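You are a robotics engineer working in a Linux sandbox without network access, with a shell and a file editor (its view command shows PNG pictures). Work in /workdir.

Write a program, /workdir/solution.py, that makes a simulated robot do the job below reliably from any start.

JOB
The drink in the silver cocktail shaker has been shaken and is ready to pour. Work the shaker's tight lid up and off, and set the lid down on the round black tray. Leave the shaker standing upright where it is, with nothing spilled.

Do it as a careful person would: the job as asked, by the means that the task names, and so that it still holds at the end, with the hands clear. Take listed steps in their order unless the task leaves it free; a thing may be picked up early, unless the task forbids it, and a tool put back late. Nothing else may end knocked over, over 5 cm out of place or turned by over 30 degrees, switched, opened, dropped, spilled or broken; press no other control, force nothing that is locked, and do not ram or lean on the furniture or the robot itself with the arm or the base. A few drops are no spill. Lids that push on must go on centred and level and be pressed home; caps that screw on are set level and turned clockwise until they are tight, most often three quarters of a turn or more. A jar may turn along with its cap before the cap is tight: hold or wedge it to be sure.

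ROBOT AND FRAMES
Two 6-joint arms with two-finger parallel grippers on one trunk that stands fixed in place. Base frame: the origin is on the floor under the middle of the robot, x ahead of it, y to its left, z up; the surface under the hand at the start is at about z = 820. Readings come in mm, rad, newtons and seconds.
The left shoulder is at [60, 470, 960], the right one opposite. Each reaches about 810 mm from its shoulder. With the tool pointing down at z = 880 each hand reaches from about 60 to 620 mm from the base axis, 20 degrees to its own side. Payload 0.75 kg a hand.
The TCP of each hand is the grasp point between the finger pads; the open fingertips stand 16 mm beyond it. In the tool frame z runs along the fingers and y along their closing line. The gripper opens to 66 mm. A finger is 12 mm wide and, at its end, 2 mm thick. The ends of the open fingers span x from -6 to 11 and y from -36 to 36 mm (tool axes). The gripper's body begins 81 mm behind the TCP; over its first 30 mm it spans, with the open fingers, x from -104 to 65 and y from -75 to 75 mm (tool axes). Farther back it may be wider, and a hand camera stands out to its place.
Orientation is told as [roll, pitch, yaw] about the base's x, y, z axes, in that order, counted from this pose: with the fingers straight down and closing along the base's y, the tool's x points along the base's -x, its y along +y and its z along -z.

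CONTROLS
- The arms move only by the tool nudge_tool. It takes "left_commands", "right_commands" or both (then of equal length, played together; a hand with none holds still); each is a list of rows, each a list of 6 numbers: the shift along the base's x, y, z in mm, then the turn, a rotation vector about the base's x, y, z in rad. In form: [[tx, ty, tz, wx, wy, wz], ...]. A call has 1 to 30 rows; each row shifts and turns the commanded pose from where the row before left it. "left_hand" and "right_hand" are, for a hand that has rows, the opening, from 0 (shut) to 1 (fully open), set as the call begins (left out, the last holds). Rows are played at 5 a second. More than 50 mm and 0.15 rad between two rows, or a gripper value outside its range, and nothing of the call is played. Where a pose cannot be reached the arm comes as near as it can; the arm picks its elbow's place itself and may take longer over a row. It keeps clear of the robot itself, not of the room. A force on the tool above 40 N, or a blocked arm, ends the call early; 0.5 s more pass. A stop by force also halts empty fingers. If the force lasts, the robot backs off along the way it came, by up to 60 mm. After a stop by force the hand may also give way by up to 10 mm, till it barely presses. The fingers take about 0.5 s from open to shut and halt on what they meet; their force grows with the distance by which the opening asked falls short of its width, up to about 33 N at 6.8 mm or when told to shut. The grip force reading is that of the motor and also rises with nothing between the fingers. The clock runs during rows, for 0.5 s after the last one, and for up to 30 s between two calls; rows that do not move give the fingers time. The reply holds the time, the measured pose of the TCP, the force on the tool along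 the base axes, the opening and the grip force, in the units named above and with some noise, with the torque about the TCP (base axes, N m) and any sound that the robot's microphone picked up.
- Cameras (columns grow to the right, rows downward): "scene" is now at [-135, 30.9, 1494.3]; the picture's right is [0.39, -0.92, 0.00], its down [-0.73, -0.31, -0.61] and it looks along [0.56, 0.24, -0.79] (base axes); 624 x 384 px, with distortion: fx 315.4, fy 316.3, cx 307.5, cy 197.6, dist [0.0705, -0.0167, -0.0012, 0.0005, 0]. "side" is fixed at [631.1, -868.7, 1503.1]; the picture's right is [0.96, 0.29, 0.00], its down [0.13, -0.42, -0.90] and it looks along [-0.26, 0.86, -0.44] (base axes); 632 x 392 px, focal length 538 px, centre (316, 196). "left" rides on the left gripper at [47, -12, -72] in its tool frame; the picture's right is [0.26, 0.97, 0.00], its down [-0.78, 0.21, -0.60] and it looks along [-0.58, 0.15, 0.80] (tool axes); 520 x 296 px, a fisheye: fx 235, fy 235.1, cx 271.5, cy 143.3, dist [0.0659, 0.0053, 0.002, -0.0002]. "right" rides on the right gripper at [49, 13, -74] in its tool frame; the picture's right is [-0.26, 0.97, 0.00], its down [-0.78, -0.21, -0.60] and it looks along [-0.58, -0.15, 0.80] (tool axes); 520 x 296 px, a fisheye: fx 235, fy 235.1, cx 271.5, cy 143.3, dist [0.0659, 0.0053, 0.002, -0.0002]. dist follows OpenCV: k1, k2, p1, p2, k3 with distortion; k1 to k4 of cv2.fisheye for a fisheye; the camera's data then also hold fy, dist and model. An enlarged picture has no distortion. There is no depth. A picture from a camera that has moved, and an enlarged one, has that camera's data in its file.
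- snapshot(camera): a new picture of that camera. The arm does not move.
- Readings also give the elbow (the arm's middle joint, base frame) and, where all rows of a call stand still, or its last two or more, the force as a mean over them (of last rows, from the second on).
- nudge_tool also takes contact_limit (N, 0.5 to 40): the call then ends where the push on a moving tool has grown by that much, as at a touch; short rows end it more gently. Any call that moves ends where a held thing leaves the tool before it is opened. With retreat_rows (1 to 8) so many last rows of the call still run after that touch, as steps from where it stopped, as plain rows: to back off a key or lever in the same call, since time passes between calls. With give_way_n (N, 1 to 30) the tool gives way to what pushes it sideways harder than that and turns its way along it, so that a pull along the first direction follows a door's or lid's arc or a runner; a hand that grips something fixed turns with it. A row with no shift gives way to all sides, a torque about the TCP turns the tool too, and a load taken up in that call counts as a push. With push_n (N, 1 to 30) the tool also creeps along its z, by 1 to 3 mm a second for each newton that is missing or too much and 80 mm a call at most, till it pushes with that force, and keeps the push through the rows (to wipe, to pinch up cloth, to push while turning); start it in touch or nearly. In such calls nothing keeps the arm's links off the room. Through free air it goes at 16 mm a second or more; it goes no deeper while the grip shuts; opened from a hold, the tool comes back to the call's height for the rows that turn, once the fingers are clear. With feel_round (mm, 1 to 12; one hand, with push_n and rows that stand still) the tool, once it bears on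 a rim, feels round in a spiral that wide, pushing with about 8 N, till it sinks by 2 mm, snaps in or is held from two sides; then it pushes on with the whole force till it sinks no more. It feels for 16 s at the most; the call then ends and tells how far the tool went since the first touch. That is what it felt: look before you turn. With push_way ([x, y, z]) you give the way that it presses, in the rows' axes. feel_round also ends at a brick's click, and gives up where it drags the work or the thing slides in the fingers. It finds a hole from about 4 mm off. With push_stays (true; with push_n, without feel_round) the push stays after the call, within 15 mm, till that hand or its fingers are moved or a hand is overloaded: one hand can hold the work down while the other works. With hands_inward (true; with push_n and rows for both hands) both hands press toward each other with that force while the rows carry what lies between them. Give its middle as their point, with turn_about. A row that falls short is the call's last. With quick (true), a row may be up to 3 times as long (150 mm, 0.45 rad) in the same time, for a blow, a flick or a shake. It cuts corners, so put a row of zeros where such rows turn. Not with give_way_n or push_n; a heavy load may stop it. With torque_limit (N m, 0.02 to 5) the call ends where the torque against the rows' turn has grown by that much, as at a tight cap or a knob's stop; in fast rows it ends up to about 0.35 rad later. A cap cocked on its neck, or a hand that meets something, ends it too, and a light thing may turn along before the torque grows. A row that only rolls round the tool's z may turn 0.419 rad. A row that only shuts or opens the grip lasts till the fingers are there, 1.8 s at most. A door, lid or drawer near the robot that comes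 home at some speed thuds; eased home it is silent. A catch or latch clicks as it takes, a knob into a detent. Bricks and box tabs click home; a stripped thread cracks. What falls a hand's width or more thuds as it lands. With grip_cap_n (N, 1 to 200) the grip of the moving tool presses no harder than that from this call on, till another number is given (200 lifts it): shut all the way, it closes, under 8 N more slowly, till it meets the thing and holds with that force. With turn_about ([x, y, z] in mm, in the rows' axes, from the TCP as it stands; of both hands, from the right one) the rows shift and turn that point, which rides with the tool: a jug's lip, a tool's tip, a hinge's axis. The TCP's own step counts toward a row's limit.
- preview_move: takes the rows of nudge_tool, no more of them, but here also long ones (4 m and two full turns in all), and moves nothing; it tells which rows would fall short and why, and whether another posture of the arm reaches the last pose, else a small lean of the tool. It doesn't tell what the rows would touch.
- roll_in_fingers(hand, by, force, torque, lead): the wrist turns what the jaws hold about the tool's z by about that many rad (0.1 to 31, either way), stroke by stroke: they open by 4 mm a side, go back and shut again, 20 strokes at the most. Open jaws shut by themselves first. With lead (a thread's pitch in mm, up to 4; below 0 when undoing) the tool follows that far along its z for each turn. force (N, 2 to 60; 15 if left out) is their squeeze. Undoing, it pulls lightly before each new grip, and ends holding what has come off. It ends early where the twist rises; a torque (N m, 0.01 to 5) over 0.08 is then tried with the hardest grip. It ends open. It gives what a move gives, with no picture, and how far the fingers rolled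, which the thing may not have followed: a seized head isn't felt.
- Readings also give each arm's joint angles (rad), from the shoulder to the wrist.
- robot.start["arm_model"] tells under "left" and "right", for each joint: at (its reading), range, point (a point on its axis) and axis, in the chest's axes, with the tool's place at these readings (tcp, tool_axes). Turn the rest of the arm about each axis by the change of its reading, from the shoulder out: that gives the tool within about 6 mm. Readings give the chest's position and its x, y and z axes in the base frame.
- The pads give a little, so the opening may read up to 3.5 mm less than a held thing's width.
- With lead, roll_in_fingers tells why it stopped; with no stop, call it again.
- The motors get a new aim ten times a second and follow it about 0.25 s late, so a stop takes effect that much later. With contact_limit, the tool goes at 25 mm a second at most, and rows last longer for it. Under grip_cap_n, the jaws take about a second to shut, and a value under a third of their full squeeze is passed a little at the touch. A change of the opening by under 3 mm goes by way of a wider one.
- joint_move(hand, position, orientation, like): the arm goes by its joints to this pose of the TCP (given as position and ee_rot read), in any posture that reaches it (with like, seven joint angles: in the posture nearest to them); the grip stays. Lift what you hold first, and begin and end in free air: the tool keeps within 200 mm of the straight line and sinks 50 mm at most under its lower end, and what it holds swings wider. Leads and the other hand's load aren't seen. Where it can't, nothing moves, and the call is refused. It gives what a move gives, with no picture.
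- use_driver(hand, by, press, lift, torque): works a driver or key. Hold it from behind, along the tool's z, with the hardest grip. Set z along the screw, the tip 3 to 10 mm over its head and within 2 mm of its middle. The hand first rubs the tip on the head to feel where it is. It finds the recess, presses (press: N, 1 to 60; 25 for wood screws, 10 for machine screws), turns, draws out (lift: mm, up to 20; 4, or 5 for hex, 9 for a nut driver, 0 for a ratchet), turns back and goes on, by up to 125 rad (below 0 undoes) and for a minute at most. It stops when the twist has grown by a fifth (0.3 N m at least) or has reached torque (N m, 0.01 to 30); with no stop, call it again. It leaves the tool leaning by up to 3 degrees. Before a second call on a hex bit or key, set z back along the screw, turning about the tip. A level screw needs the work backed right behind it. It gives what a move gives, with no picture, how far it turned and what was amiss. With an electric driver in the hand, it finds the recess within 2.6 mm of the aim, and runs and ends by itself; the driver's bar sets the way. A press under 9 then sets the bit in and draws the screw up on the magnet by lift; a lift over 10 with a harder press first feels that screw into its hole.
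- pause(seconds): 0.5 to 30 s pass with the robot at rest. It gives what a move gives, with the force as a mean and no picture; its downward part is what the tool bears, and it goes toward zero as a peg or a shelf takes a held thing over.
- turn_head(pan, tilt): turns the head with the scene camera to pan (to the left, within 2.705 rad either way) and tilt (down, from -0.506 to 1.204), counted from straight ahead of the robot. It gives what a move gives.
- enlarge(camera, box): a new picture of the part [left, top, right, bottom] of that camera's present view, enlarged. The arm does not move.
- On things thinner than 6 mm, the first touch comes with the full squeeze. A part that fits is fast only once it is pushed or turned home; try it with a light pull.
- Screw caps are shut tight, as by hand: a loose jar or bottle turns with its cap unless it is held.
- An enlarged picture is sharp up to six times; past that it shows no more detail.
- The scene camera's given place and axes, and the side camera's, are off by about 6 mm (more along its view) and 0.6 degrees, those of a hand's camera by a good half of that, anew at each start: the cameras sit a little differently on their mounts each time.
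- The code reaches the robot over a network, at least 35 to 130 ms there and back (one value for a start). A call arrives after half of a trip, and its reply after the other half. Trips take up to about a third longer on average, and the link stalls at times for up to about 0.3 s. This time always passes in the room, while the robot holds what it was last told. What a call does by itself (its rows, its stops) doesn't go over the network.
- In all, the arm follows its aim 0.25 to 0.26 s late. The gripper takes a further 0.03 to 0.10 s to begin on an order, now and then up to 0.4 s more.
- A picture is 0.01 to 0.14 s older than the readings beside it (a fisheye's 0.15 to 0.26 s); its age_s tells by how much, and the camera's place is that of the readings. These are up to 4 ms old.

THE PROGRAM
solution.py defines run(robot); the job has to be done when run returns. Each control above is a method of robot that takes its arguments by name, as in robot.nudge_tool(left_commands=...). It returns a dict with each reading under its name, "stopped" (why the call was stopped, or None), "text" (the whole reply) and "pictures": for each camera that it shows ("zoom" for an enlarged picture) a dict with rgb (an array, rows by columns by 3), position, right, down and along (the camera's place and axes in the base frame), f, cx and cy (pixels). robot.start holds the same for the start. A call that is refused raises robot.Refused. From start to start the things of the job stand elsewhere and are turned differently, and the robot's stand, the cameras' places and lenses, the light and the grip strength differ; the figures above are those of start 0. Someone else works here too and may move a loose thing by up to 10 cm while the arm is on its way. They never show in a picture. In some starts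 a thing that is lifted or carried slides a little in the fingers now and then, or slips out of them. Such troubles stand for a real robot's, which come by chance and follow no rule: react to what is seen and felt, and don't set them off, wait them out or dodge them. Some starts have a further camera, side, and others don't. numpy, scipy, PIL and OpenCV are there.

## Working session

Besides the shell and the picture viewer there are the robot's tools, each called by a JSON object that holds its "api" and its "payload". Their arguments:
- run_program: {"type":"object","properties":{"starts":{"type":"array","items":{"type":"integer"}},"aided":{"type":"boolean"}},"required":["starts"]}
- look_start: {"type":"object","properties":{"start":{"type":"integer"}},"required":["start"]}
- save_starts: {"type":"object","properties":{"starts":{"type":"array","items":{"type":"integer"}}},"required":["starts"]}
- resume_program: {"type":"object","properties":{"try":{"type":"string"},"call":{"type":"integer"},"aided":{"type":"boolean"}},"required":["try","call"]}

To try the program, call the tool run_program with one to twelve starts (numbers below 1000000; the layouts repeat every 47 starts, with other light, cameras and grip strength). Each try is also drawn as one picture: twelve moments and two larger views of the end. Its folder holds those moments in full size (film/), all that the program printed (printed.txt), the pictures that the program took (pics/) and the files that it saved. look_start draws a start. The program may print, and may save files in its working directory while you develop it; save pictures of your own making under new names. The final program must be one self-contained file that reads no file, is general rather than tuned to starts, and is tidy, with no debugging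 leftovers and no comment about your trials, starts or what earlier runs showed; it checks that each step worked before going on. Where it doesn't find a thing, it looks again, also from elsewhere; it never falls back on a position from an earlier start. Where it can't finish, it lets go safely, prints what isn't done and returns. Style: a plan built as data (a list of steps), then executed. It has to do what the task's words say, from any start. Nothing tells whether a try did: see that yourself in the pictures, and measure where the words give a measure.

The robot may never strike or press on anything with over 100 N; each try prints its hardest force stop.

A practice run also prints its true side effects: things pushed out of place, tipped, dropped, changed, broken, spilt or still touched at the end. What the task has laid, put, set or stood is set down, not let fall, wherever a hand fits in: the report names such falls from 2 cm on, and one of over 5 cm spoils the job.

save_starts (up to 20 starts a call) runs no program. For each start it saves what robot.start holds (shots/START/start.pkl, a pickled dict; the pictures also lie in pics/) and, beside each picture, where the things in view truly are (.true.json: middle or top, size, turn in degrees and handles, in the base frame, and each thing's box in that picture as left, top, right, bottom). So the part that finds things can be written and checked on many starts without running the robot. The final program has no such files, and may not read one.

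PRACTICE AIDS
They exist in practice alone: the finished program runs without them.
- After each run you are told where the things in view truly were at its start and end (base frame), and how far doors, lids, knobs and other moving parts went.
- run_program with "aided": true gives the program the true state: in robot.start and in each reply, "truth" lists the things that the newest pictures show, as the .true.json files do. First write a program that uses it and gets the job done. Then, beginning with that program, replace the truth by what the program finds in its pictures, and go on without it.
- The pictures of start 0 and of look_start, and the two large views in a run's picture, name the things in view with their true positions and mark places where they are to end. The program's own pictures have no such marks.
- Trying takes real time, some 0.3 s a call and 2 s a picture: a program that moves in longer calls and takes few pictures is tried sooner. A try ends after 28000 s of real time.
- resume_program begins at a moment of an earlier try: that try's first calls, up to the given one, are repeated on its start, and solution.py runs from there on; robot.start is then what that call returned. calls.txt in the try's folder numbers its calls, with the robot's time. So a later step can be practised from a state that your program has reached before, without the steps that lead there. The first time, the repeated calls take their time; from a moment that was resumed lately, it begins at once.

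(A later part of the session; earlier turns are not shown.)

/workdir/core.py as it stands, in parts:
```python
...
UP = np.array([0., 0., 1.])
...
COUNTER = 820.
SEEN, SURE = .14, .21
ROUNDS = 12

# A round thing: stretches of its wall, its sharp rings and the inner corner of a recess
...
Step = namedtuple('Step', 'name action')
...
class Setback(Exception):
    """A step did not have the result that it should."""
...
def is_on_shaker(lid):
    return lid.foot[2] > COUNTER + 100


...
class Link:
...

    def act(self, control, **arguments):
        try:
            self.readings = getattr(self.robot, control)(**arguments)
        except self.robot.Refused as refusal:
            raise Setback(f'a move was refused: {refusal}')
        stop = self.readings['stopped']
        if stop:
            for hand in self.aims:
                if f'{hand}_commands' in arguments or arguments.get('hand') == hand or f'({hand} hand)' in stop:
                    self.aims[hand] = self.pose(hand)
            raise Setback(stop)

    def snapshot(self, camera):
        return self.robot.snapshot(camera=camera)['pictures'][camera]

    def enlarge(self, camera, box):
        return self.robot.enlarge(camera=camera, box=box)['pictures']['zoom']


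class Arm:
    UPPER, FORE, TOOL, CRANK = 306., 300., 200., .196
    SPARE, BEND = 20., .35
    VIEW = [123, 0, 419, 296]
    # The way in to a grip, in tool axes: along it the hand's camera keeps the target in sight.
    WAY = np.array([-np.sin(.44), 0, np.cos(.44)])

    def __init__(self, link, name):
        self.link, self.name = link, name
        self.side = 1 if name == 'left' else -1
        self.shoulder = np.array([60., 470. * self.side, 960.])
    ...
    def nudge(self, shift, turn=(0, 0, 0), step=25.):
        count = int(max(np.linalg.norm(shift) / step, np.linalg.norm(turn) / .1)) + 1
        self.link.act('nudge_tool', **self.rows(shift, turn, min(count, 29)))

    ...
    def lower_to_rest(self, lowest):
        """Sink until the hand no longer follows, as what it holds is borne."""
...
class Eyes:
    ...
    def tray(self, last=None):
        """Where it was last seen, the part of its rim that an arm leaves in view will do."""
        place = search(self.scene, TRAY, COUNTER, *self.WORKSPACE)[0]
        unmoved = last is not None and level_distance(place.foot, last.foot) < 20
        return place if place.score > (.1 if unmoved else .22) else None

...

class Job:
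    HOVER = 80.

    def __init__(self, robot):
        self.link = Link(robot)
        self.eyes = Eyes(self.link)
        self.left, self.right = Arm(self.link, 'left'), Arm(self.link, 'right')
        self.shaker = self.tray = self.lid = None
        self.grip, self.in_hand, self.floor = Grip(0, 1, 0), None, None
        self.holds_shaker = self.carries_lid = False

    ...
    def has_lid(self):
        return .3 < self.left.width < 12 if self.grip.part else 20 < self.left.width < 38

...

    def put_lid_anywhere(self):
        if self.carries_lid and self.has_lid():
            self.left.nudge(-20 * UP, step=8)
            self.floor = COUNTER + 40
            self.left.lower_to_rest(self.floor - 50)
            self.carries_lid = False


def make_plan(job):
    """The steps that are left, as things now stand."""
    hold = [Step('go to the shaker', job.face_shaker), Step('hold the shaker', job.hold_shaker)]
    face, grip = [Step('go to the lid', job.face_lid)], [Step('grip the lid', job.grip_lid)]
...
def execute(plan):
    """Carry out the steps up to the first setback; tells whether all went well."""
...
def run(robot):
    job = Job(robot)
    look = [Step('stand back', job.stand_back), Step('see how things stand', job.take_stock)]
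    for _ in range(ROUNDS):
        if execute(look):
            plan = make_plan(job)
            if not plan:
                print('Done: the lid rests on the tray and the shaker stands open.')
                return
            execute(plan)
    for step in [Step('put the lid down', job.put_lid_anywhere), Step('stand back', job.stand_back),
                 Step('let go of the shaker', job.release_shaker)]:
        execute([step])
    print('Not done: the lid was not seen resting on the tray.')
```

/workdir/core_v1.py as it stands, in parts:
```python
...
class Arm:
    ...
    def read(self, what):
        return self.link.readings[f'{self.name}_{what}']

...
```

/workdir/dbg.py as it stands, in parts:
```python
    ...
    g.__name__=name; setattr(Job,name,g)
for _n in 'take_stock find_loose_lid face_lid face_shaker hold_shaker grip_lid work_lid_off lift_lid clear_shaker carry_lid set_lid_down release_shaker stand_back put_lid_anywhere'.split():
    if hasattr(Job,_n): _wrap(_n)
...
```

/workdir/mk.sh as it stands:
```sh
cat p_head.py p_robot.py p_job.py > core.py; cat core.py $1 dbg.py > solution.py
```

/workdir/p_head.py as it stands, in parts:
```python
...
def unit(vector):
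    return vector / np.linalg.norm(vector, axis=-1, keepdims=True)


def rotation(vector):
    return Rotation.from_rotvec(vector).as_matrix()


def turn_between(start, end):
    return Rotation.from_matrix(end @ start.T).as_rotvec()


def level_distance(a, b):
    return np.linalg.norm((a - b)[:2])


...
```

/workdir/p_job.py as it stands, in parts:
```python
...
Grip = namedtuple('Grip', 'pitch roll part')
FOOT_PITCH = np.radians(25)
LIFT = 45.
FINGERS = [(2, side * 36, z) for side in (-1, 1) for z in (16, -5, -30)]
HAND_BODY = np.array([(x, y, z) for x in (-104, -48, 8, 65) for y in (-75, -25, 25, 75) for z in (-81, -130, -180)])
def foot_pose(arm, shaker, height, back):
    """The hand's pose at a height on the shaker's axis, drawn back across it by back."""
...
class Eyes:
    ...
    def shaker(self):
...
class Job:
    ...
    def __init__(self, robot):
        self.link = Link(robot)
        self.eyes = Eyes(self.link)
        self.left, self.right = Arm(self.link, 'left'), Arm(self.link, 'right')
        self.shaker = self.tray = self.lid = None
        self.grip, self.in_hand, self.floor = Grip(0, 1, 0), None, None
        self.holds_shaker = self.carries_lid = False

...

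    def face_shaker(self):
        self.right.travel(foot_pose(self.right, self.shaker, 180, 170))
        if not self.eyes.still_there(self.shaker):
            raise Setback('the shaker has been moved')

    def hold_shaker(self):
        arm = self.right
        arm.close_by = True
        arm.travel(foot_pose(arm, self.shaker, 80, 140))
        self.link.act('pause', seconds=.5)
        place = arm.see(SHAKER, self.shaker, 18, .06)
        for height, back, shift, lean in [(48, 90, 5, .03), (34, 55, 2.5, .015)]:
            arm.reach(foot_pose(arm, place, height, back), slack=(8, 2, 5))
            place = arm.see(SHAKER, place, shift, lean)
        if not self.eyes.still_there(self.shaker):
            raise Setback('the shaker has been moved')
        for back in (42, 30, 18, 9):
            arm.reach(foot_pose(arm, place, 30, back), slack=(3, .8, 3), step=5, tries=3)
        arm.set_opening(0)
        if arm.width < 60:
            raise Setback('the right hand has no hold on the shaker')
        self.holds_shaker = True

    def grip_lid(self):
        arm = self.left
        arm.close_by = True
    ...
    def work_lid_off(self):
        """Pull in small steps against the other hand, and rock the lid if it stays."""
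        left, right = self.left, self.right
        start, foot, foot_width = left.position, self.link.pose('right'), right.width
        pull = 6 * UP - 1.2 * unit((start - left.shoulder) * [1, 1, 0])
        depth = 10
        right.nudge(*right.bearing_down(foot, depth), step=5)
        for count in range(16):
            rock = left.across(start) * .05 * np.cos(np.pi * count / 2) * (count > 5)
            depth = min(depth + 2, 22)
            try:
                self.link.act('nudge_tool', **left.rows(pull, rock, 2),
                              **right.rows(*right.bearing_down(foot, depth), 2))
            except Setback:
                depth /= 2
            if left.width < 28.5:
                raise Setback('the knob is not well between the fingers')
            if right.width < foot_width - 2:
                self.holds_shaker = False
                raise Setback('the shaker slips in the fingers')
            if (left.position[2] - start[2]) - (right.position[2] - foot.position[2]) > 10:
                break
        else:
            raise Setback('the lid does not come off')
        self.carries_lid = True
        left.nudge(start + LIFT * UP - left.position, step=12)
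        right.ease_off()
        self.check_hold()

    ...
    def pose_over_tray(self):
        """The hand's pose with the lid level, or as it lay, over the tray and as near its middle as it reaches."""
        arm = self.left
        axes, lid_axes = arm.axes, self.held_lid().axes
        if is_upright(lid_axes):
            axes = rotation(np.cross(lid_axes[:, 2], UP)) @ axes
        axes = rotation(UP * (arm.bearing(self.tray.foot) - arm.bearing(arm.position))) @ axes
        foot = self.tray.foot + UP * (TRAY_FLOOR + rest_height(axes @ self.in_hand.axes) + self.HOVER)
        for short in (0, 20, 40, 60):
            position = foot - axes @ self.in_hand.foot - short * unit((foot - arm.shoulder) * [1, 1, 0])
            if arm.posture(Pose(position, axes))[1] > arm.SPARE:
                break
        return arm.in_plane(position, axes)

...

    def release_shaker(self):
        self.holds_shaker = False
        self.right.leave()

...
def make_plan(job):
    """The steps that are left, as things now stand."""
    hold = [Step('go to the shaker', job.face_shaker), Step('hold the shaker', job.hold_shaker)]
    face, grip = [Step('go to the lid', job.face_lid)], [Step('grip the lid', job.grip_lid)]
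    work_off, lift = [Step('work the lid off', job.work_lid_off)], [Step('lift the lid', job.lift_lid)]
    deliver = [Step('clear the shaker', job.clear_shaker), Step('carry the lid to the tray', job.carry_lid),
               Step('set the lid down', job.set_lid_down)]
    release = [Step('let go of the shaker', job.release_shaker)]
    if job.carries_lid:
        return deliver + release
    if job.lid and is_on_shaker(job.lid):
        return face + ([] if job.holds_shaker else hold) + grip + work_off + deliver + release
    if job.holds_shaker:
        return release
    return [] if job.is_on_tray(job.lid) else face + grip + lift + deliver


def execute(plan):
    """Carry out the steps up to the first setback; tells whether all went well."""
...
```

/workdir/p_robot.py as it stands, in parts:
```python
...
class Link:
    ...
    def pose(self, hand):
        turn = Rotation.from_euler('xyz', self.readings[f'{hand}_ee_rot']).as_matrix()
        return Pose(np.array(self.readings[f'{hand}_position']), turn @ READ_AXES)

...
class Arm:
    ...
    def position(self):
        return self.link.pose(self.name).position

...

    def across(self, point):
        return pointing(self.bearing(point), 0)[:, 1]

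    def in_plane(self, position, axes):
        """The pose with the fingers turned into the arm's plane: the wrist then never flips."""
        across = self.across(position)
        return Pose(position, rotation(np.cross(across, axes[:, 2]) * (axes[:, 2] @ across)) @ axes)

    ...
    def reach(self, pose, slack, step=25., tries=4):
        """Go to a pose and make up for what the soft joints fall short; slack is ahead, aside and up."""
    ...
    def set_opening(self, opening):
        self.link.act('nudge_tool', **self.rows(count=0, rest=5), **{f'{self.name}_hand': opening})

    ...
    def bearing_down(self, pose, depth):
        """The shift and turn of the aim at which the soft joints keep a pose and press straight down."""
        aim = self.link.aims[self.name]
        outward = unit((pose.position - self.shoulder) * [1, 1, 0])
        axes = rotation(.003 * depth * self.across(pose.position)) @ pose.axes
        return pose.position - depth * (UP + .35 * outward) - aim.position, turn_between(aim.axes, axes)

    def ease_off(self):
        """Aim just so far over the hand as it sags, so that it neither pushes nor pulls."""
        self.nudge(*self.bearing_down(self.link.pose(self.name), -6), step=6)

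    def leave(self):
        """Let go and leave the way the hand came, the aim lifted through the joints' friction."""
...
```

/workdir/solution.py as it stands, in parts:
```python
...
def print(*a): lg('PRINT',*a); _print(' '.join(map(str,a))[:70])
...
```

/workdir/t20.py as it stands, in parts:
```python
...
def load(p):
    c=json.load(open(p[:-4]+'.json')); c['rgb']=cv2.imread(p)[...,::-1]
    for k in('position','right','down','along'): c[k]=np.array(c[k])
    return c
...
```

```bash
cd /workdir && python - <<'E'
def sub(fn,a,b):
    s=open(fn).read(); assert s.count(a)==1,(fn,a,s.count(a)); open(fn,'w').write(s.replace(a,b))
def between(fn,a,b,new):
    s=open(fn).read(); i=s.index(a); j=s.index(b,i); open(fn,'w').write(s[:i]+new+s[j:])
H,R,J='p_head.py','p_robot.py','p_job.py'
between(R,"    def act(self","        stop = self.readings",'''    def call(self, control, **arguments):
        try:
            return getattr(self.robot, control)(**arguments)
        except self.robot.Refused as refusal:
            raise Setback(f'{control} was refused: {refusal}')

    def act(self, control, **arguments):
        self.readings = self.call(control, **arguments)
''')
sub(R,"self.robot.snapshot(camera=camera)","self.call('snapshot', camera=camera)")
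sub(R,"self.robot.enlarge(camera=camera, box=box)","self.call('enlarge', camera=camera, box=box)")
sub(R,"class Arm:\n",'class Arm:\n    """One arm: its reach, its moves, and what its hand\'s camera sees."""\n')
sub(J,"class Job:\n",'class Job:\n    """What is known of the things, and the steps that a plan is made of."""\n')
sub(H,"SEEN, SURE = .14, .21\nROUNDS = 12\n","SEEN, SURE = .14, .21  # how well an outline must fit a picture\nROUNDS = 12  # how often the robot takes stock and plans\n")
sub(J,"""    def put_lid_anywhere(self):
        if self.carries_lid and self.has_lid():
            self.left.nudge(-20 * UP, step=8)
            self.floor = COUNTER + 40
            self.left.lower_to_rest(self.floor - 50)
            self.carries_lid = False
""","""    def put_lid_anywhere(self):
        if self.carries_lid and self.has_lid():
            self.left.nudge(-20 * UP, step=8)
            self.left.lower_to_rest(COUNTER - 10)
            self.carries_lid = False

    def what_is_left(self):
        if self.lid and is_on_shaker(self.lid):
            return 'the lid was last seen on the shaker, and was not seen on the tray'
        return 'the lid was not seen resting on the tray'
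""")
sub(J,"""    for step in [Step('put the lid down', job.put_lid_anywhere), Step('stand back', job.stand_back),
                 Step('let go of the shaker', job.release_shaker)]:
        execute([step])
    print('Not done: the lid was not seen resting on the tray.')""","""    give_up = [Step('put the lid down', job.put_lid_anywhere), Step('stand back', job.stand_back),
               Step('let go of the shaker', job.release_shaker)]
    for step in give_up:
        execute([step])
    print(f'Not done: {job.what_is_left()}.')""")
E
sh mk.sh; cp core.py solution.py; python -m pyflakes solution.py 2>&1 | head; awk 'length>120' solution.py; python - <<'E'
import re
s=open('/workdir/solution.py').read()
for n in re.findall(r'def (\w+)',s)+re.findall(r'^\s*([A-Z_]{3,})\b',s,re.M):
    if len(re.findall(r'\b'+n+r'\b',s))<2: print('unused',n)
E
grep -n "#" solution.py; tail -c 300 solution.py | od -c | tail -3
```

```text
python3.13: No module named pyflakes
unused run
17:SEEN, SURE = .14, .21  # how well an outline must fit a picture
18:ROUNDS = 12  # how often the robot takes stock and plans
20:# A round thing: stretches of its wall, its sharp rings and the inner corner of a recess
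21:# in its foot, as (height, radius), and the height of the part whose place matters most.
52:# ---------------------------------------------------------------- geometry
95:# ------------------------------------------------------------------ vision
211:# Rounds of a fit, coarse to fine: blur (px), gap (mm), new trials, trials kept.
251:# The ways a loose lid comes to rest: upright, leaning, on its side, on its knob.
292:# One finger in tool axes, y counted from its pad: edges (from, to, samples) and corners.
328:# ------------------------------------------------------------------- robot
372:    # The way in to a grip, in tool axes: along it the hand's camera keeps the target in sight.
545:# ------------------------------------------------------------------- grips
547:# A way to take the lid: the dip of the fingers, their roll (1 or -1) and the part taken,
548:# 0 for the knob and 1 or -1 for a side of the rim.
633:# --------------------------------------------------------------------- job
0000420   n   e   :       {   j   o   b   .   w   h   a   t   _   i   s
0000440   _   l   e   f   t   (   )   }   .   '   )  \n
0000454
```

{"api": "run_program", "payload": {"starts": [30,31,32,33,34,35]}}

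```text
start 30: the program ran to its end; ended at 132 s after 85 calls; force stops 0; side effects: none; picture: runs/029_start30/film.png
truly, at the start (base frame, mm): cocktail shaker middle [468.0, 13.0, 903.0], turned 177.0 degrees; round tray middle [556.0, 429.0, 832.0], turned -82.0 degrees; shaker lid middle [468.0, 13.0, 1005.0], turned 177.0 degrees; cocktail cherry middle [629.0, -84.0, 833.0], turned -40.0 degrees; cocktail cherry middle [629.0, -152.0, 833.0], turned 60.0 degrees
truly, at the end (base frame, mm): cocktail shaker middle [468.0, 15.0, 903.0], turned 178.0 degrees; round tray middle [556.0, 429.0, 832.0], turned -82.0 degrees; shaker lid middle [563.0, 441.0, 852.0], turned -137.0 degrees; bar spoon middle [605.0, -440.0, 824.0], turned -88.0 degrees; sugar glass middle [489.0, 700.0, 855.0], turned -90.0 degrees; muddler middle [665.0, -420.0, 834.0], turned -93.0 degrees; jigger middle [630.0, -685.0, 864.0], turned -90.0 degrees
truly, parts that move: right glass cupboard door turns from 0 (shut) to 108 (open) degrees: 0 at the start, 0 to 0 on the way, 0 at the end
Done: the lid rests on the tray and the shaker stands open.

start 31: the program ran to its end; ended at 648 s after 440 calls; force stops 0; side effects: none; picture: runs/029_start31/film.png
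truly, at the start (base frame, mm): cocktail shaker middle [574.0, 143.0, 903.0], turned -111.0 degrees; round tray middle [577.0, 482.0, 832.0], turned -176.0 degrees; shaker lid middle [574.0, 143.0, 1005.0], turned -111.0 degrees
truly, at the end (base frame, mm): cocktail shaker middle [574.0, 145.0, 903.0], turned -108.0 degrees; round tray middle [577.0, 482.0, 832.0], turned -176.0 degrees; shaker lid middle [574.0, 145.0, 1005.0], turned -108.0 degrees; cocktail cherry middle [679.0, -84.0, 833.0], turned -40.0 degrees; cocktail cherry middle [679.0, -152.0, 833.0], turned 60.0 degrees; garnish dish middle [695.0, -120.0, 835.0], turned -88.0 degrees; shot glass middle [685.0, 200.0, 850.0], turned -90.0 degrees; cocktail cherry middle [711.0, -118.0, 833.0], turned 10.0 degrees; cocktail cherry middle [711.0, -50.0, 833.0], turned -90.0 degrees; cocktail cherry middle [711.0, -186.0, 833.0], turned 110.0 degrees; shot glass middle [685.0, 120.0, 850.0], turned -90.0 degrees
truly, parts that move: right glass cupboard door turns from 0 (shut) to 108 (open) degrees: 0 at the start, 0 to 0 on the way, 0 at the end
Could not hold the shaker: the right hand did not get to its place
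Could not hold the shaker: the right hand did not get to its place
Could not hold the shaker: the right hand did not get to its place
Could not hold the shaker: the right hand did not get to its place
Could not hold the shaker: the right hand did not get to its place
Could not hold the shaker: the right hand did not get to its place
Could not hold the shaker: the right hand did not get to its place
Could not hold the shaker: the right hand did not get to its place
Could not hold the shaker: the right hand did not get to its place
Could not hold the shaker: the right hand did not get to its place
Could not hold the shaker: the right hand did not get to its place
Could not hold the shaker: the right hand did not get to its place
Not done: the lid was last seen on the shaker, and was not seen on the tray.

start 32: the program ran to its end; ended at 130 s after 85 calls; force stops 0; side effects: none; picture: runs/029_start32/film.png
truly, at the start (base frame, mm): cocktail shaker middle [518.0, 100.0, 903.0], turned 83.0 degrees; round tray middle [552.0, 378.0, 832.0], turned -13.0 degrees; shaker lid middle [518.0, 100.0, 1005.0], turned 83.0 degrees; shot glass middle [651.0, 110.0, 850.0], turned -90.0 degrees; shot glass middle [651.0, 30.0, 850.0], turned -90.0 degrees
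truly, at the end (base frame, mm): cocktail shaker middle [519.0, 105.0, 903.0], turned 87.0 degrees; round tray middle [552.0, 378.0, 832.0], turned -13.0 degrees; shaker lid middle [548.0, 383.0, 852.0], turned 114.0 degrees; sugar glass middle [446.0, 650.0, 855.0], turned -90.0 degrees; bar spoon middle [655.0, -490.0, 824.0], turned -88.0 degrees; teaspoon middle [591.0, 650.0, 827.0], turned -10.0 degrees
truly, parts that move: right glass cupboard door turns from 0 (shut) to 108 (open) degrees: 0 at the start, 0 to 0 on the way, 0 at the end
Done: the lid rests on the tray and the shaker stands open.

start 33: the program ran to its end; ended at 134 s after 96 calls; force stops 0; side effects: none; picture: runs/029_start33/film.png
truly, at the start (base frame, mm): cocktail shaker middle [519.0, 47.0, 903.0], turned 160.0 degrees; round tray middle [563.0, 357.0, 832.0], turned 6.0 degrees; shaker lid middle [519.0, 47.0, 1005.0], turned 160.0 degrees; cocktail cherry middle [579.0, -134.0, 833.0], turned -40.0 degrees; cocktail cherry middle [579.0, -202.0, 833.0], turned 60.0 degrees; shot glass middle [634.0, 110.0, 850.0], turned -90.0 degrees; garnish dish middle [595.0, -170.0, 835.0], turned -88.0 degrees; cocktail cherry middle [611.0, -100.0, 833.0], turned -90.0 degrees; cocktail cherry middle [611.0, -168.0, 833.0], turned 10.0 degrees; shot glass middle [634.0, 30.0, 850.0], turned -90.0 degrees; cocktail cherry middle [611.0, -236.0, 833.0], turned 110.0 degrees
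truly, at the end (base frame, mm): cocktail shaker middle [527.0, 49.0, 903.0], turned 153.0 degrees; round tray middle [563.0, 357.0, 832.0], turned 6.0 degrees; sugar glass middle [429.0, 650.0, 855.0], turned -90.0 degrees; shaker lid middle [554.0, 365.0, 852.0], turned -176.0 degrees; bar spoon middle [555.0, -490.0, 824.0], turned -88.0 degrees; muddler middle [615.0, -470.0, 834.0], turned -93.0 degrees; teaspoon middle [574.0, 650.0, 827.0], turned -10.0 degrees; jigger middle [580.0, -735.0, 864.0], turned -90.0 degrees; ice bucket handle middle [496.0, 871.0, 987.0], turned to 93.0 degrees (shut 93.0, open -93.0); cocktail cherry middle [611.0, -236.0, 833.0], turned 110.0 degrees
truly, parts that move: ice bucket handle turns from 93 (shut) to -93 (open) degrees: 93 at the start, 93 to 93 on the way, 93 at the end
Done: the lid rests on the tray and the shaker stands open.

start 34: the program ran to its end; ended at 126 s after 78 calls; force stops 0; side effects: none; picture: runs/029_start34/film.png
truly, at the start (base frame, mm): cocktail shaker middle [342.0, 143.0, 903.0], turned 130.0 degrees; round tray middle [426.0, 439.0, 832.0], turned 91.0 degrees; shaker lid middle [342.0, 143.0, 1005.0], turned 130.0 degrees; shot glass middle [541.0, 80.0, 850.0], turned -90.0 degrees; cocktail cherry middle [579.0, -84.0, 833.0], turned -40.0 degrees; shot glass middle [541.0, 160.0, 850.0], turned -90.0 degrees; cocktail cherry middle [579.0, -152.0, 833.0], turned 60.0 degrees; cocktail cherry middle [611.0, -50.0, 833.0], turned -90.0 degrees; garnish dish middle [595.0, -120.0, 835.0], turned -88.0 degrees; cocktail cherry middle [611.0, -118.0, 833.0], turned 10.0 degrees
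truly, at the end (base frame, mm): cocktail shaker middle [346.0, 144.0, 903.0], turned 126.0 degrees; round tray middle [426.0, 439.0, 832.0], turned 91.0 degrees; shaker lid middle [416.0, 437.0, 852.0], turned 167.0 degrees; bar spoon middle [555.0, -440.0, 824.0], turned -88.0 degrees; sugar glass middle [336.0, 700.0, 855.0], turned -90.0 degrees; muddler middle [615.0, -420.0, 834.0], turned -93.0 degrees; teaspoon middle [481.0, 700.0, 827.0], turned -10.0 degrees; cocktail glass middle [626.0, 700.0, 890.0], turned -90.0 degrees; jigger middle [580.0, -685.0, 864.0], turned -90.0 degrees
truly, parts that move: right glass cupboard door turns from 0 (shut) to 108 (open) degrees: 0 at the start, 0 to 0 on the way, 0 at the end; left glass cupboard door turns from 0 (shut) to 108 (open) degrees: 0 at the start, 0 to 0 on the way, 0 at the end
Done: the lid rests on the tray and the shaker stands open.

start 35: the program ran to its end; ended at 126 s after 86 calls; force stops 0; side effects: none; picture: runs/029_start35/film.png
truly, at the start (base frame, mm): cocktail shaker middle [551.0, 11.0, 903.0], turned 171.0 degrees; round tray middle [461.0, 353.0, 832.0], turned -94.0 degrees; shaker lid middle [551.0, 11.0, 1005.0], turned 171.0 degrees; shot glass middle [635.0, 71.0, 850.0], turned -90.0 degrees
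truly, at the end (base frame, mm): cocktail shaker middle [552.0, 14.0, 903.0], turned 172.0 degrees; round tray middle [461.0, 353.0, 832.0], turned -94.0 degrees; shaker lid middle [452.0, 367.0, 852.0], turned -157.0 degrees; sugar glass middle [430.0, 611.0, 855.0], turned -90.0 degrees; bar spoon middle [605.0, -490.0, 824.0], turned -88.0 degrees; teaspoon middle [575.0, 611.0, 827.0], turned -10.0 degrees; muddler middle [665.0, -470.0, 834.0], turned -93.0 degrees; cocktail glass middle [720.0, 611.0, 890.0], turned -90.0 degrees
truly, parts that move: right glass cupboard door turns from 0 (shut) to 108 (open) degrees: 0 at the start, 0 to 0 on the way, 0 at the end; left glass cupboard door turns from 0 (shut) to 108 (open) degrees: 0 at the start, 0 to 0 on the way, 0 at the end
Done: the lid rests on the tray and the shaker stands open.
```

```bash
cd /workdir && cp solution.py cand_029.py && sh mk.sh && echo 'ROUNDS=1' > x4.py && sh mk.sh x4.py
```

```text
(no output)
```

{"api": "run_program", "payload": {"starts": [31], "aided": true}}

```text
start 31: the program ran to its end; ended at 52 s after 36 calls; force stops 0; side effects: none; picture: runs/030_start31/film.png
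truly, at the start (base frame, mm): cocktail shaker middle [574.0, 143.0, 903.0], turned -111.0 degrees; round tray middle [577.0, 482.0, 832.0], turned -176.0 degrees; shaker lid middle [574.0, 143.0, 1005.0], turned -111.0 degrees
truly, at the end (base frame, mm): cocktail shaker middle [574.0, 143.0, 903.0], turned -111.0 degrees; round tray middle [577.0, 482.0, 832.0], turned -176.0 degrees; shaker lid middle [574.0, 143.0, 1005.0], turned -111.0 degrees; cocktail cherry middle [679.0, -84.0, 833.0], turned -40.0 degrees; cocktail cherry middle [679.0, -152.0, 833.0], turned 60.0 degrees; garnish dish middle [695.0, -120.0, 835.0], turned -88.0 degrees; cocktail cherry middle [711.0, -118.0, 833.0], turned 10.0 degrees; cocktail cherry middle [711.0, -50.0, 833.0], turned -90.0 degrees; cocktail cherry middle [711.0, -186.0, 833.0], turned 110.0 degrees; shot glass middle [685.0, 200.0, 850.0], turned -90.0 degrees; shot glass middle [685.0, 120.0, 850.0], turned -90.0 degrees
truly, parts that move: right glass cupboard door turns from 0 (shut) to 108 (open) degrees: 0 at the start, 0 to 0 on the way, 0 at the end
Could not hold the shaker: the right hand did not get to its place
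Not done: the lid was last seen on the shaker, and was not seen on the
```

```bash
cd /workdir && sed -n '/===== face_shaker/,$p' runs/030_start31/log.txt | cut -c1-260; python - <<'E'
import pickle,numpy as np
np.set_printoptions(precision=1,suppress=True,linewidth=200)
L=pickle.load(open('runs/030_start31/log.pkl','rb'))['log']
for i,(n,k,r) in enumerate(L):
    if 'right_commands' in k or k.get('hand')=='right': print(i+1,np.array(r['right_position']),np.degrees(r['right_joint angles']),round(np.linalg.norm(np.array(r['right_position'][:2])-[60,-470])))
E
```

```text
===== face_shaker
[10] joint_move t=16.8
    r c[466.    7.6 987.1] p[464.6   3.4 976.2] F[ -9.2 -10.7   1.6] w66.1 g0.0 q[ 3. -2. -3.]
[11] enlarge t=None scene
>> fit 0.262 [578.  138.2 886. ] d [ 1.9  1.  -1.1] tilt [0.6 0.6]
===== hold_shaker
[12] joint_move t=19.5
    r c[485.4  30.5 887.1] p[481.4  26.7 876.2] F[ -7.9 -11.6   5.2] w66.1 g0.0 q[ -1. -12.   1.]
[13] pause t=20.6
[14] enlarge t=None right
>> look right [-5.   1.7  3.3] 0.35
>> fit 0.198 [564.1 156.4 905.8] d [-12.   19.3  18.7] tilt [-1.2 -3.6]
[15] nudge_tool t=24.8
    r c[26.6 61.6 -8.1] p[510.   86.7 867.1] F[-12.4 -15.3   4.5] w66.1 g0.1 q[  1. -10.   1.]
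[16] nudge_tool t=25.7
    r c[-1.7  1.4  0. ] p[509.1  89.2 866.6] F[-11.2 -14.3   5.1] w66.1 g0.2 q[ -1. -10.   3.]
[17] enlarge t=None right
>> look right [-5.   1.7  3.3] 0.35
>> fit 0.186 [563.  155.  903.6] d [-1.  -1.4 -2.1] tilt [-0.7 -2.9]
[18] nudge_tool t=28.7
    r c[ 20.1  25.3 -11.5] p[529.4 114.4 854.4] F[-17.9 -16.7   4.4] w66.1 g0.0 q[ 4. -2. -3.]
[19] enlarge t=None right
>> look right [-5.   1.7  3.3] 0.35
>> fit 0.208 [564.2 152.1 902.9] d [ 1.2 -2.9 -0.8] tilt [-0.3 -2.1]
[20] enlarge t=None scene
>> fit 0.222 [579.4 138.5 885.1] d [ 3.3  1.4 -2.1] tilt [0.2 0.1]
[21] nudge_tool t=32.2
    r c[ 8.7  6.9 -2.8] p[536.3 123.6 850.9] F[-17.1 -21.9   5.4] w66.1 g0.1 q[-1.  3.  2.]
[22] nudge_tool t=33.1
    r c[ 2.2 -1.8  0. ] p[538.6 122.4 851.1] F[-10.3 -14.8   4.6] w66.1 g0.1 q[-2.  3.  3.]
[23] nudge_tool t=34.5
    r c[7.  8.2 0.9] p[545.3 130.2 851.1] F[-18.9 -21.7   5.1] w66.1 g0.1 q[-0.  7.  2.]
[24] nudge_tool t=35.5
    r c[7.9 9.7 1.3] p[548.6 133.9 852.8] F[-19.  -24.7   4.8] w66.1 g0.0 q[ 0. 10.  1.]
    # right hand out of reach, approached as far as the arm can: row 2 (row 2: joint 2 at its end (1 is at the shoulder); short by 4.0 mm and 0.0 rad)
[25] nudge_tool t=36.2
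    r c[4.8 5.9 0. ] p[548.7 133.9 852.9] F[-18.4 -24.2   5.3] w66.1 g0.0 q[ 0. 10.  1.]
    # right hand out of reach, approached as far as the arm can: row 1 (row 1: joint 2 at its end (1 is at the shoulder); short by 4.0 mm and 0.0 rad)
[26] nudge_tool t=37.0
    r c[4.7 5.8 0. ] p[548.8 133.9 853. ] F[-18.  -23.1   5.9] w66.1 g0.1 q[ 0. 10.  1.]
    # right hand out of reach, approached as far as the arm can: row 1 (row 1: joint 2 at its end (1 is at the shoulder); short by 4.0 mm and 0.0 rad)
[27] nudge_tool t=37.8
    r c[4.7 5.8 0. ] p[548.9 133.8 852.9] F[-14.9 -19.2   5. ] w66.1 g0.0 q[ 0. 10.  1.]
    # right hand out of reach, approached as far as the arm can: row 1 (row 1: joint 2 at its end (1 is at the shoulder); short by 4.0 mm and 0.0 rad)
[28] nudge_tool t=38.5
    r c[ 9.9 13.1 -0.3] p[549.  133.8 852.9] F[-13.9 -18.2   3.5] w66.1 g0.2 q[ 0. 10.  1.]
    # right hand out of reach, approached as far as the arm can: row 1 (row 1: joint 2 at its end (1 is at the shoulder); short by 4.0 mm and 0.0 rad)
[29] nudge_tool t=39.3
    r c[10.3 12.7  0. ] p[549.4 134.3 854.4] F[3.3 7.  3. ] w66.1 g0.1 q[0. 9. 1.]
    # right hand out of reach, approached as far as the arm can: row 1 (row 1: joint 2 at its end (1 is at the shoulder); short by 4.0 mm and 0.0 rad)
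[30] nudge_tool t=40.1
    r c[ 9.9 12.2  0. ] p[549.3 134.3 854.3] F[-18.6 -22.1   4.3] w66.1 g0.1 q[0. 9. 1.]
    # right hand out of reach, approached as far as the arm can: row 1 (row 1: joint 2 at its end (1 is at the shoulder); short by 4.0 mm and 0.0 rad)
[31] nudge_tool t=40.8
    r c[ 9.9 12.3  0. ] p[549.4 134.3 854.3] F[-18.7 -20.1   5.3] w66.1 g0.1 q[0. 9. 1.]
    # right hand out of reach, approached as far as the arm can: row 1 (row 1: joint 2 at its end (1 is at the shoulder); short by 4.0 mm and 0.0 rad)
===== SETBACK in hold_shaker the right hand did not get to its place
PRINT Could not hold the shaker: the right hand did not get to its place
===== put_lid_anywhere
===== stand_back
[32] nudge_tool t=44.8
    r c[-59.8 -73.8  -6.3] p[491.4  61.4 846.1] F[12.6 15.  -1.4] w66.1 g0.0 q[ -1. -15.   3.]
[33] nudge_tool t=46.4
    r c[0. 0. 0.] p[491.3  61.1 846.1] F[11.5 12.6 -1.8] w66.1 g0.1 q[ -1. -15.   3.]
[34] nudge_tool t=47.9
    r c[-56.8 -71.6  -2.2] p[434.9 -10.8 846.1] F[ 9.2 10.2 -2.8] w66.1 g0.1 q[ -0. -30.   3.]
[35] nudge_tool t=49.9
    r c[-16.  -19.2  21.2] p[417.4 -32.1 856.9] F[ 8.   8.1 -9.2] w66.1 g0.0 q[  0. -30.   2.]
[36] nudge_tool t=51.5
    r c[-44.7 -53.8  32.7] p[373.1 -83.9 895. ] F[ 7.  10.  -7.4] w66.1 g0.0 q[  1. -33.   2.]
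===== release_shaker
PRINT Not done: the lid was last seen on the shaker, and was not seen on the tray.
2 [ 393.8 -469.4 1152.1] [  0.2 -29.7   0.  110.2  -0.2  57.    0.2] 334
10 [464.6   3.4 976.2] [49.5 24.8  0.  93.5  3.5 -1.9 -3.4] 623
12 [481.4  26.7 876.2] [ 49.7  39.8   0.   88.6  -0.7 -11.8   0.5] 651
15 [510.   86.7 867.1] [ 51.1  52.3   0.   69.2   0.8 -10.1   0.7] 716
16 [509.1  89.2 866.6] [ 51.2  52.6   0.   68.6  -1.1 -10.    2.6] 717
18 [529.4 114.4 854.4] [51.3 61.   0.  53.4  4.3 -2.4 -3. ] 750
21 [536.3 123.6 850.9] [51.3 64.6  0.  45.8 -1.2  3.   2.1] 761
22 [538.6 122.4 851.1] [51.1 64.7  0.  45.6 -2.1  3.1  2.9] 762
23 [545.3 130.2 851.1] [51.1 68.4  0.  37.8 -0.2  7.3  1.6] 772
24 [548.6 133.9 852.8] [51.  70.3  0.  33.7  0.3  9.5  1. ] 777
25 [548.7 133.9 852.9] [51.  70.3  0.  33.6  0.3  9.6  1. ] 777
26 [548.8 133.9 853. ] [51.  70.3  0.  33.6  0.3  9.6  1. ] 777
27 [548.9 133.8 852.9] [51.  70.4  0.  33.5  0.2  9.6  1.2] 777
28 [549.  133.8 852.9] [51.  70.4  0.  33.5  0.2  9.6  1.2] 777
29 [549.4 134.3 854.4] [51.  70.4  0.  33.5  0.2  9.1  1. ] 778
30 [549.3 134.3 854.3] [51.  70.4  0.  33.5  0.4  9.1  0.9] 778
31 [549.4 134.3 854.3] [51.  70.4  0.  33.5  0.4  9.1  0.9] 778
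32 [491.4  61.4 846.1] [ 50.9  49.1   0.   79.2  -0.8 -15.    2.6] 684
33 [491.3  61.1 846.1] [ 50.9  49.1   0.   79.3  -0.8 -15.    2.6] 684
34 [434.9 -10.8 846.1] [ 50.7  37.1   0.  106.   -0.1 -30.3   2.6] 593
35 [417.4 -32.1 856.9] [ 50.8  31.9   0.  112.7   0.3 -30.4   1.8] 565
36 [373.1 -83.9 895. ] [ 51.1  18.1   0.  128.6   0.6 -32.9   1.6] 497
```

```bash
cd /workdir && python - <<'E'
import glob,json,numpy as np
o=[]
for f in sorted(glob.glob('shots/*/pics/*scene.true.json')):
    j=json.load(open(f)); T={t['name']:t for t in (j if isinstance(j,list) else j['things'])}
    if 'cocktail shaker' in T: o.append((int(f.split('/')[1]),*T['cocktail shaker']['centre'][:2],*T['round tray']['centre'][:2]))
o+=[(30,468,13,556,429),(31,574,143,577,482),(32,518,100,552,378),(33,519,47,563,357),(34,342,143,426,439),(35,551,11,461,353)]
for s,x,y,a,b in sorted(o,key=lambda t:-np.hypot(t[1]-60,t[2]+470)): print(s,x,y,'R',round(np.hypot(x-60,y+470)),'L',round(np.hypot(x-60,y-470)),'tray',a,b)
E
```

```text
31 574 143 R 800 L 609 tray 577 482
8 430.0 186.0 R 753 L 466 tray 529.0 463.0
28 420.0 189.0 R 751 L 457 tray 499.0 448.0
12 589.0 47.0 R 740 L 677 tray 598.0 336.0
32 518 100 R 731 L 589 tray 552 378
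20 436.0 136.0 R 713 L 503 tray 513.0 399.0
17 473.0 106.0 R 709 L 551 tray 469.0 474.0
19 502.0 73.0 R 700 L 594 tray 430.0 351.0
33 519 47 R 691 L 624 tray 563 357
35 551 11 R 687 L 672 tray 461 353
6 422.0 107.0 R 681 L 513 tray 475.0 427.0
27 575.0 -29.0 R 678 L 717 tray 536.0 383.0
34 342 143 R 675 L 432 tray 426 439
1 440.0 78.0 R 667 L 546 tray 515.0 341.0
22 477.0 37.0 R 656 L 601 tray 460.0 430.0
25 482.0 31.0 R 655 L 609 tray 547.0 344.0
23 559.0 -79.0 R 634 L 742 tray 585.0 322.0
30 468 13 R 632 L 613 tray 556 429
2 356.0 82.0 R 626 L 488 tray 602.0 366.0
24 439.0 26.0 R 624 L 584 tray 535.0 290.0
21 470.0 -4.0 R 621 L 627 tray 576.0 368.0
14 383.0 58.0 R 619 L 524 tray 573.0 359.0
16 505.0 -57.0 R 607 L 690 tray 482.0 363.0
11 506.0 -62.0 R 604 L 694 tray 482.0 357.0
4 383.0 34.0 R 599 L 543 tray 479.0 368.0
10 430.0 -6.0 R 593 L 603 tray 505.0 295.0
15 483.0 -65.0 R 586 L 682 tray 531.0 302.0
3 490.0 -73.0 R 585 L 693 tray 677.0 335.0
29 426.0 -34.0 R 569 L 623 tray 630.0 426.0
9 512.0 -126.0 R 568 L 748 tray 532.0 278.0
13 501.0 -122.0 R 562 L 738 tray 653.0 233.0
7 446.0 -65.0 R 559 L 660 tray 590.0 308.0
0 358.0 -3.0 R 554 L 559 tray 447.0 285.0
5 402.0 -36.0 R 553 L 611 tray 530.0 264.0
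18 331.0 -48.0 R 502 L 585 tray 411.0 359.0
26 409.0 -111.0 R 501 L 678 tray 552.0 302.0
```

```bash
cd /workdir && python - <<'E'
def sub(fn,a,b):
    s=open(fn).read(); assert s.count(a)==1,(fn,a,s.count(a)); open(fn,'w').write(s.replace(a,b))
def between(fn,a,b,new):
    s=open(fn).read(); i=s.index(a); j=s.index(b,i); open(fn,'w').write(s[:i]+new+s[j:])
H,R,J='p_head.py','p_robot.py','p_job.py'
sub(R,"    def across(self, point):","    def outward(self, point):\n        return unit((point - self.shoulder) * [1, 1, 0])\n\n    def across(self, point):")
sub(R,"""        outward = unit((pose.position - self.shoulder) * [1, 1, 0])
        axes = rotation(.003 * depth * self.across(pose.position)) @ pose.axes
        return pose.position - depth * (UP + .35 * outward) - aim.position, turn_between(aim.axes, axes)
""","""        position = pose.position - depth * (UP + .35 * self.outward(pose.position))
        axes = rotation(.003 * depth * self.across(pose.position)) @ pose.axes
        return position - aim.position, turn_between(aim.axes, axes)
""")
sub(J,"FOOT_PITCH = np.radians(25)\n","FOOT_PITCH = np.radians(25)\nFOOT_REACH = 768.  # how far from the shoulder a hand still gets round the shaker's foot\n")
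sub(J,"        pull = 6 * UP - 1.2 * unit((start - left.shoulder) * [1, 1, 0])\n","        pull = 6 * UP - 1.2 * left.outward(start)\n")
sub(J,"short * unit((foot - arm.shoulder) * [1, 1, 0])","short * arm.outward(foot)")
sub(J,"        self.shaker = self.tray = self.lid = None\n","        self.shaker = self.tray = self.lid = self.home = self.way_home = None\n")
sub(J,"    def face_shaker(self):",'''    def overreach(self):
        return level_distance(self.shaker.foot, self.right.shoulder) - FOOT_REACH

    def bring_shaker_near(self):
        """Raise the shaker a little by its tight lid and stand it where the right hand reaches its foot."""
        arm, start = self.left, self.link.pose('left')
        self.home = self.home or self.shaker
        for _ in range(12):
            arm.nudge(6 * UP - 1.2 * arm.outward(start.position), step=4)
            if arm.position[2] > start.position[2] + 8:
                break
        else:
            raise Setback('the shaker does not rise')
        goal = start.position - (self.overreach() + 10) * self.right.outward(self.shaker.foot)
        arm.reach(arm.in_plane(goal + 10 * UP, start.axes), slack=(5, 4, 5), step=3, tries=2)
        for depth in (0, 8, 16, 24):
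            arm.nudge(*arm.bearing_down(arm.in_plane(np.r_[arm.position[:2], goal[2]], start.axes), depth), step=3)
            if arm.position[2] < goal[2] + 1:
                break
        arm.leave()

    def face_shaker(self):''')
sub(J,"""            raise Setback('the right hand has no hold on the shaker')
        self.holds_shaker = True
""","""            raise Setback('the right hand has no hold on the shaker')
        self.holds_shaker = True
        if self.home:
            self.way_home = place, (self.home.foot - self.shaker.foot) @ arm.outward(place.foot)
""")
sub(J,"    def release_shaker(self):",'''    def put_shaker_back(self):
        """Push the shaker to where it stood with the tips of the half-shut fingers, which reach farther than a grip."""
        arm, (place, distance) = self.right, self.way_home
        self.holds_shaker = False
        arm.ease_off()
        arm.set_opening(1)
        arm.reach(foot_pose(arm, place, 34, 55), slack=(4, 2, 3), step=5)
        arm.set_opening(.5)
        for pushed in np.linspace(0, distance, 4):
            arm.reach(foot_pose(arm, place, 34, 44 - pushed), slack=(2, 1.5, 3), step=3, tries=2)
        arm.nudge(-25 * arm.outward(place.foot), step=5)

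    def release_shaker(self):''')
sub(J,"""    release = [Step('let go of the shaker', job.release_shaker)]
""","""    bring_near = [Step('bring the shaker within reach', job.bring_shaker_near)]
    put_back = [Step('put the shaker back', job.put_shaker_back)] if job.home else []
    release = put_back + [Step('let go of the shaker', job.release_shaker)]
""")
sub(J,"""        return face + ([] if job.holds_shaker else hold) + grip + work_off + deliver + release
""","""        if job.holds_shaker:
            return face + grip + work_off + deliver + release
        if job.overreach() > 0:
            return face + grip + bring_near
        return face + hold + grip + work_off + deliver + release
""")
s=open('dbg.py').read().replace("'take_stock find","'bring_shaker_near put_shaker_back take_stock find"); open('dbg.py','w').write(s)
E
echo 'ROUNDS=4' > x4.py; sh mk.sh x4.py; python -c "import solution"
```

```text
(no output)
```

{"api": "run_program", "payload": {"starts": [31,78], "aided": true}}

```text
start 31: the program ran to its end; ended at 254 s after 163 calls; force stops 0; side effects: none; picture: runs/031_start31/film.png
truly, at the start (base frame, mm): cocktail shaker middle [574.0, 143.0, 903.0], turned -111.0 degrees; round tray middle [577.0, 482.0, 832.0], turned -176.0 degrees; shaker lid middle [574.0, 143.0, 1005.0], turned -111.0 degrees
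truly, at the end (base frame, mm): cocktail shaker middle [572.0, 143.0, 903.0], turned -106.0 degrees; round tray middle [577.0, 482.0, 832.0], turned -176.0 degrees; shaker lid middle [556.0, 458.0, 852.0], turned -76.0 degrees; sugar glass middle [480.0, 740.0, 855.0], turned -90.0 degrees; bar spoon middle [655.0, -440.0, 824.0], turned -88.0 degrees
truly, parts that move: right glass cupboard door turns from 0 (shut) to 108 (open) degrees: 0 at the start, 0 to 0 on the way, 0 at the end
Could not work the lid off: stopped in row 5 (left hand): the held thi
Done: the lid rests on the tray and the shaker stands open.

start 78: the program ran to its end; ended at 215 s after 133 calls; force stops 0; side effects: none; picture: runs/031_start78/film.png
truly, at the start (base frame, mm): cocktail shaker middle [574.0, 143.0, 903.0], turned -111.0 degrees; round tray middle [577.0, 482.0, 832.0], turned -176.0 degrees; shaker lid middle [574.0, 143.0, 1005.0], turned -111.0 degrees; shot glass middle [685.0, 200.0, 850.0], turned -90.0 degrees
truly, at the end (base frame, mm): cocktail shaker middle [576.0, 144.0, 903.0], turned -116.0 degrees; round tray middle [577.0, 482.0, 832.0], turned -176.0 degrees; shaker lid middle [563.0, 495.0, 852.0], turned -73.0 degrees; sugar glass middle [480.0, 740.0, 855.0], turned -90.0 degrees; bar spoon middle [655.0, -440.0, 824.0], turned -88.0 degrees
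truly, parts that move: right glass cupboard door turns from 0 (shut) to 108 (open) degrees: 0 at the start, 0 to 0 on the way, 0 at the end; ice bucket handle turns from 93 (shut) to -93 (open) degrees: 93 at the start, 93 to 93 on the way, 93 at the end
Done: the lid rests on the tray and the shaker stands open.
```

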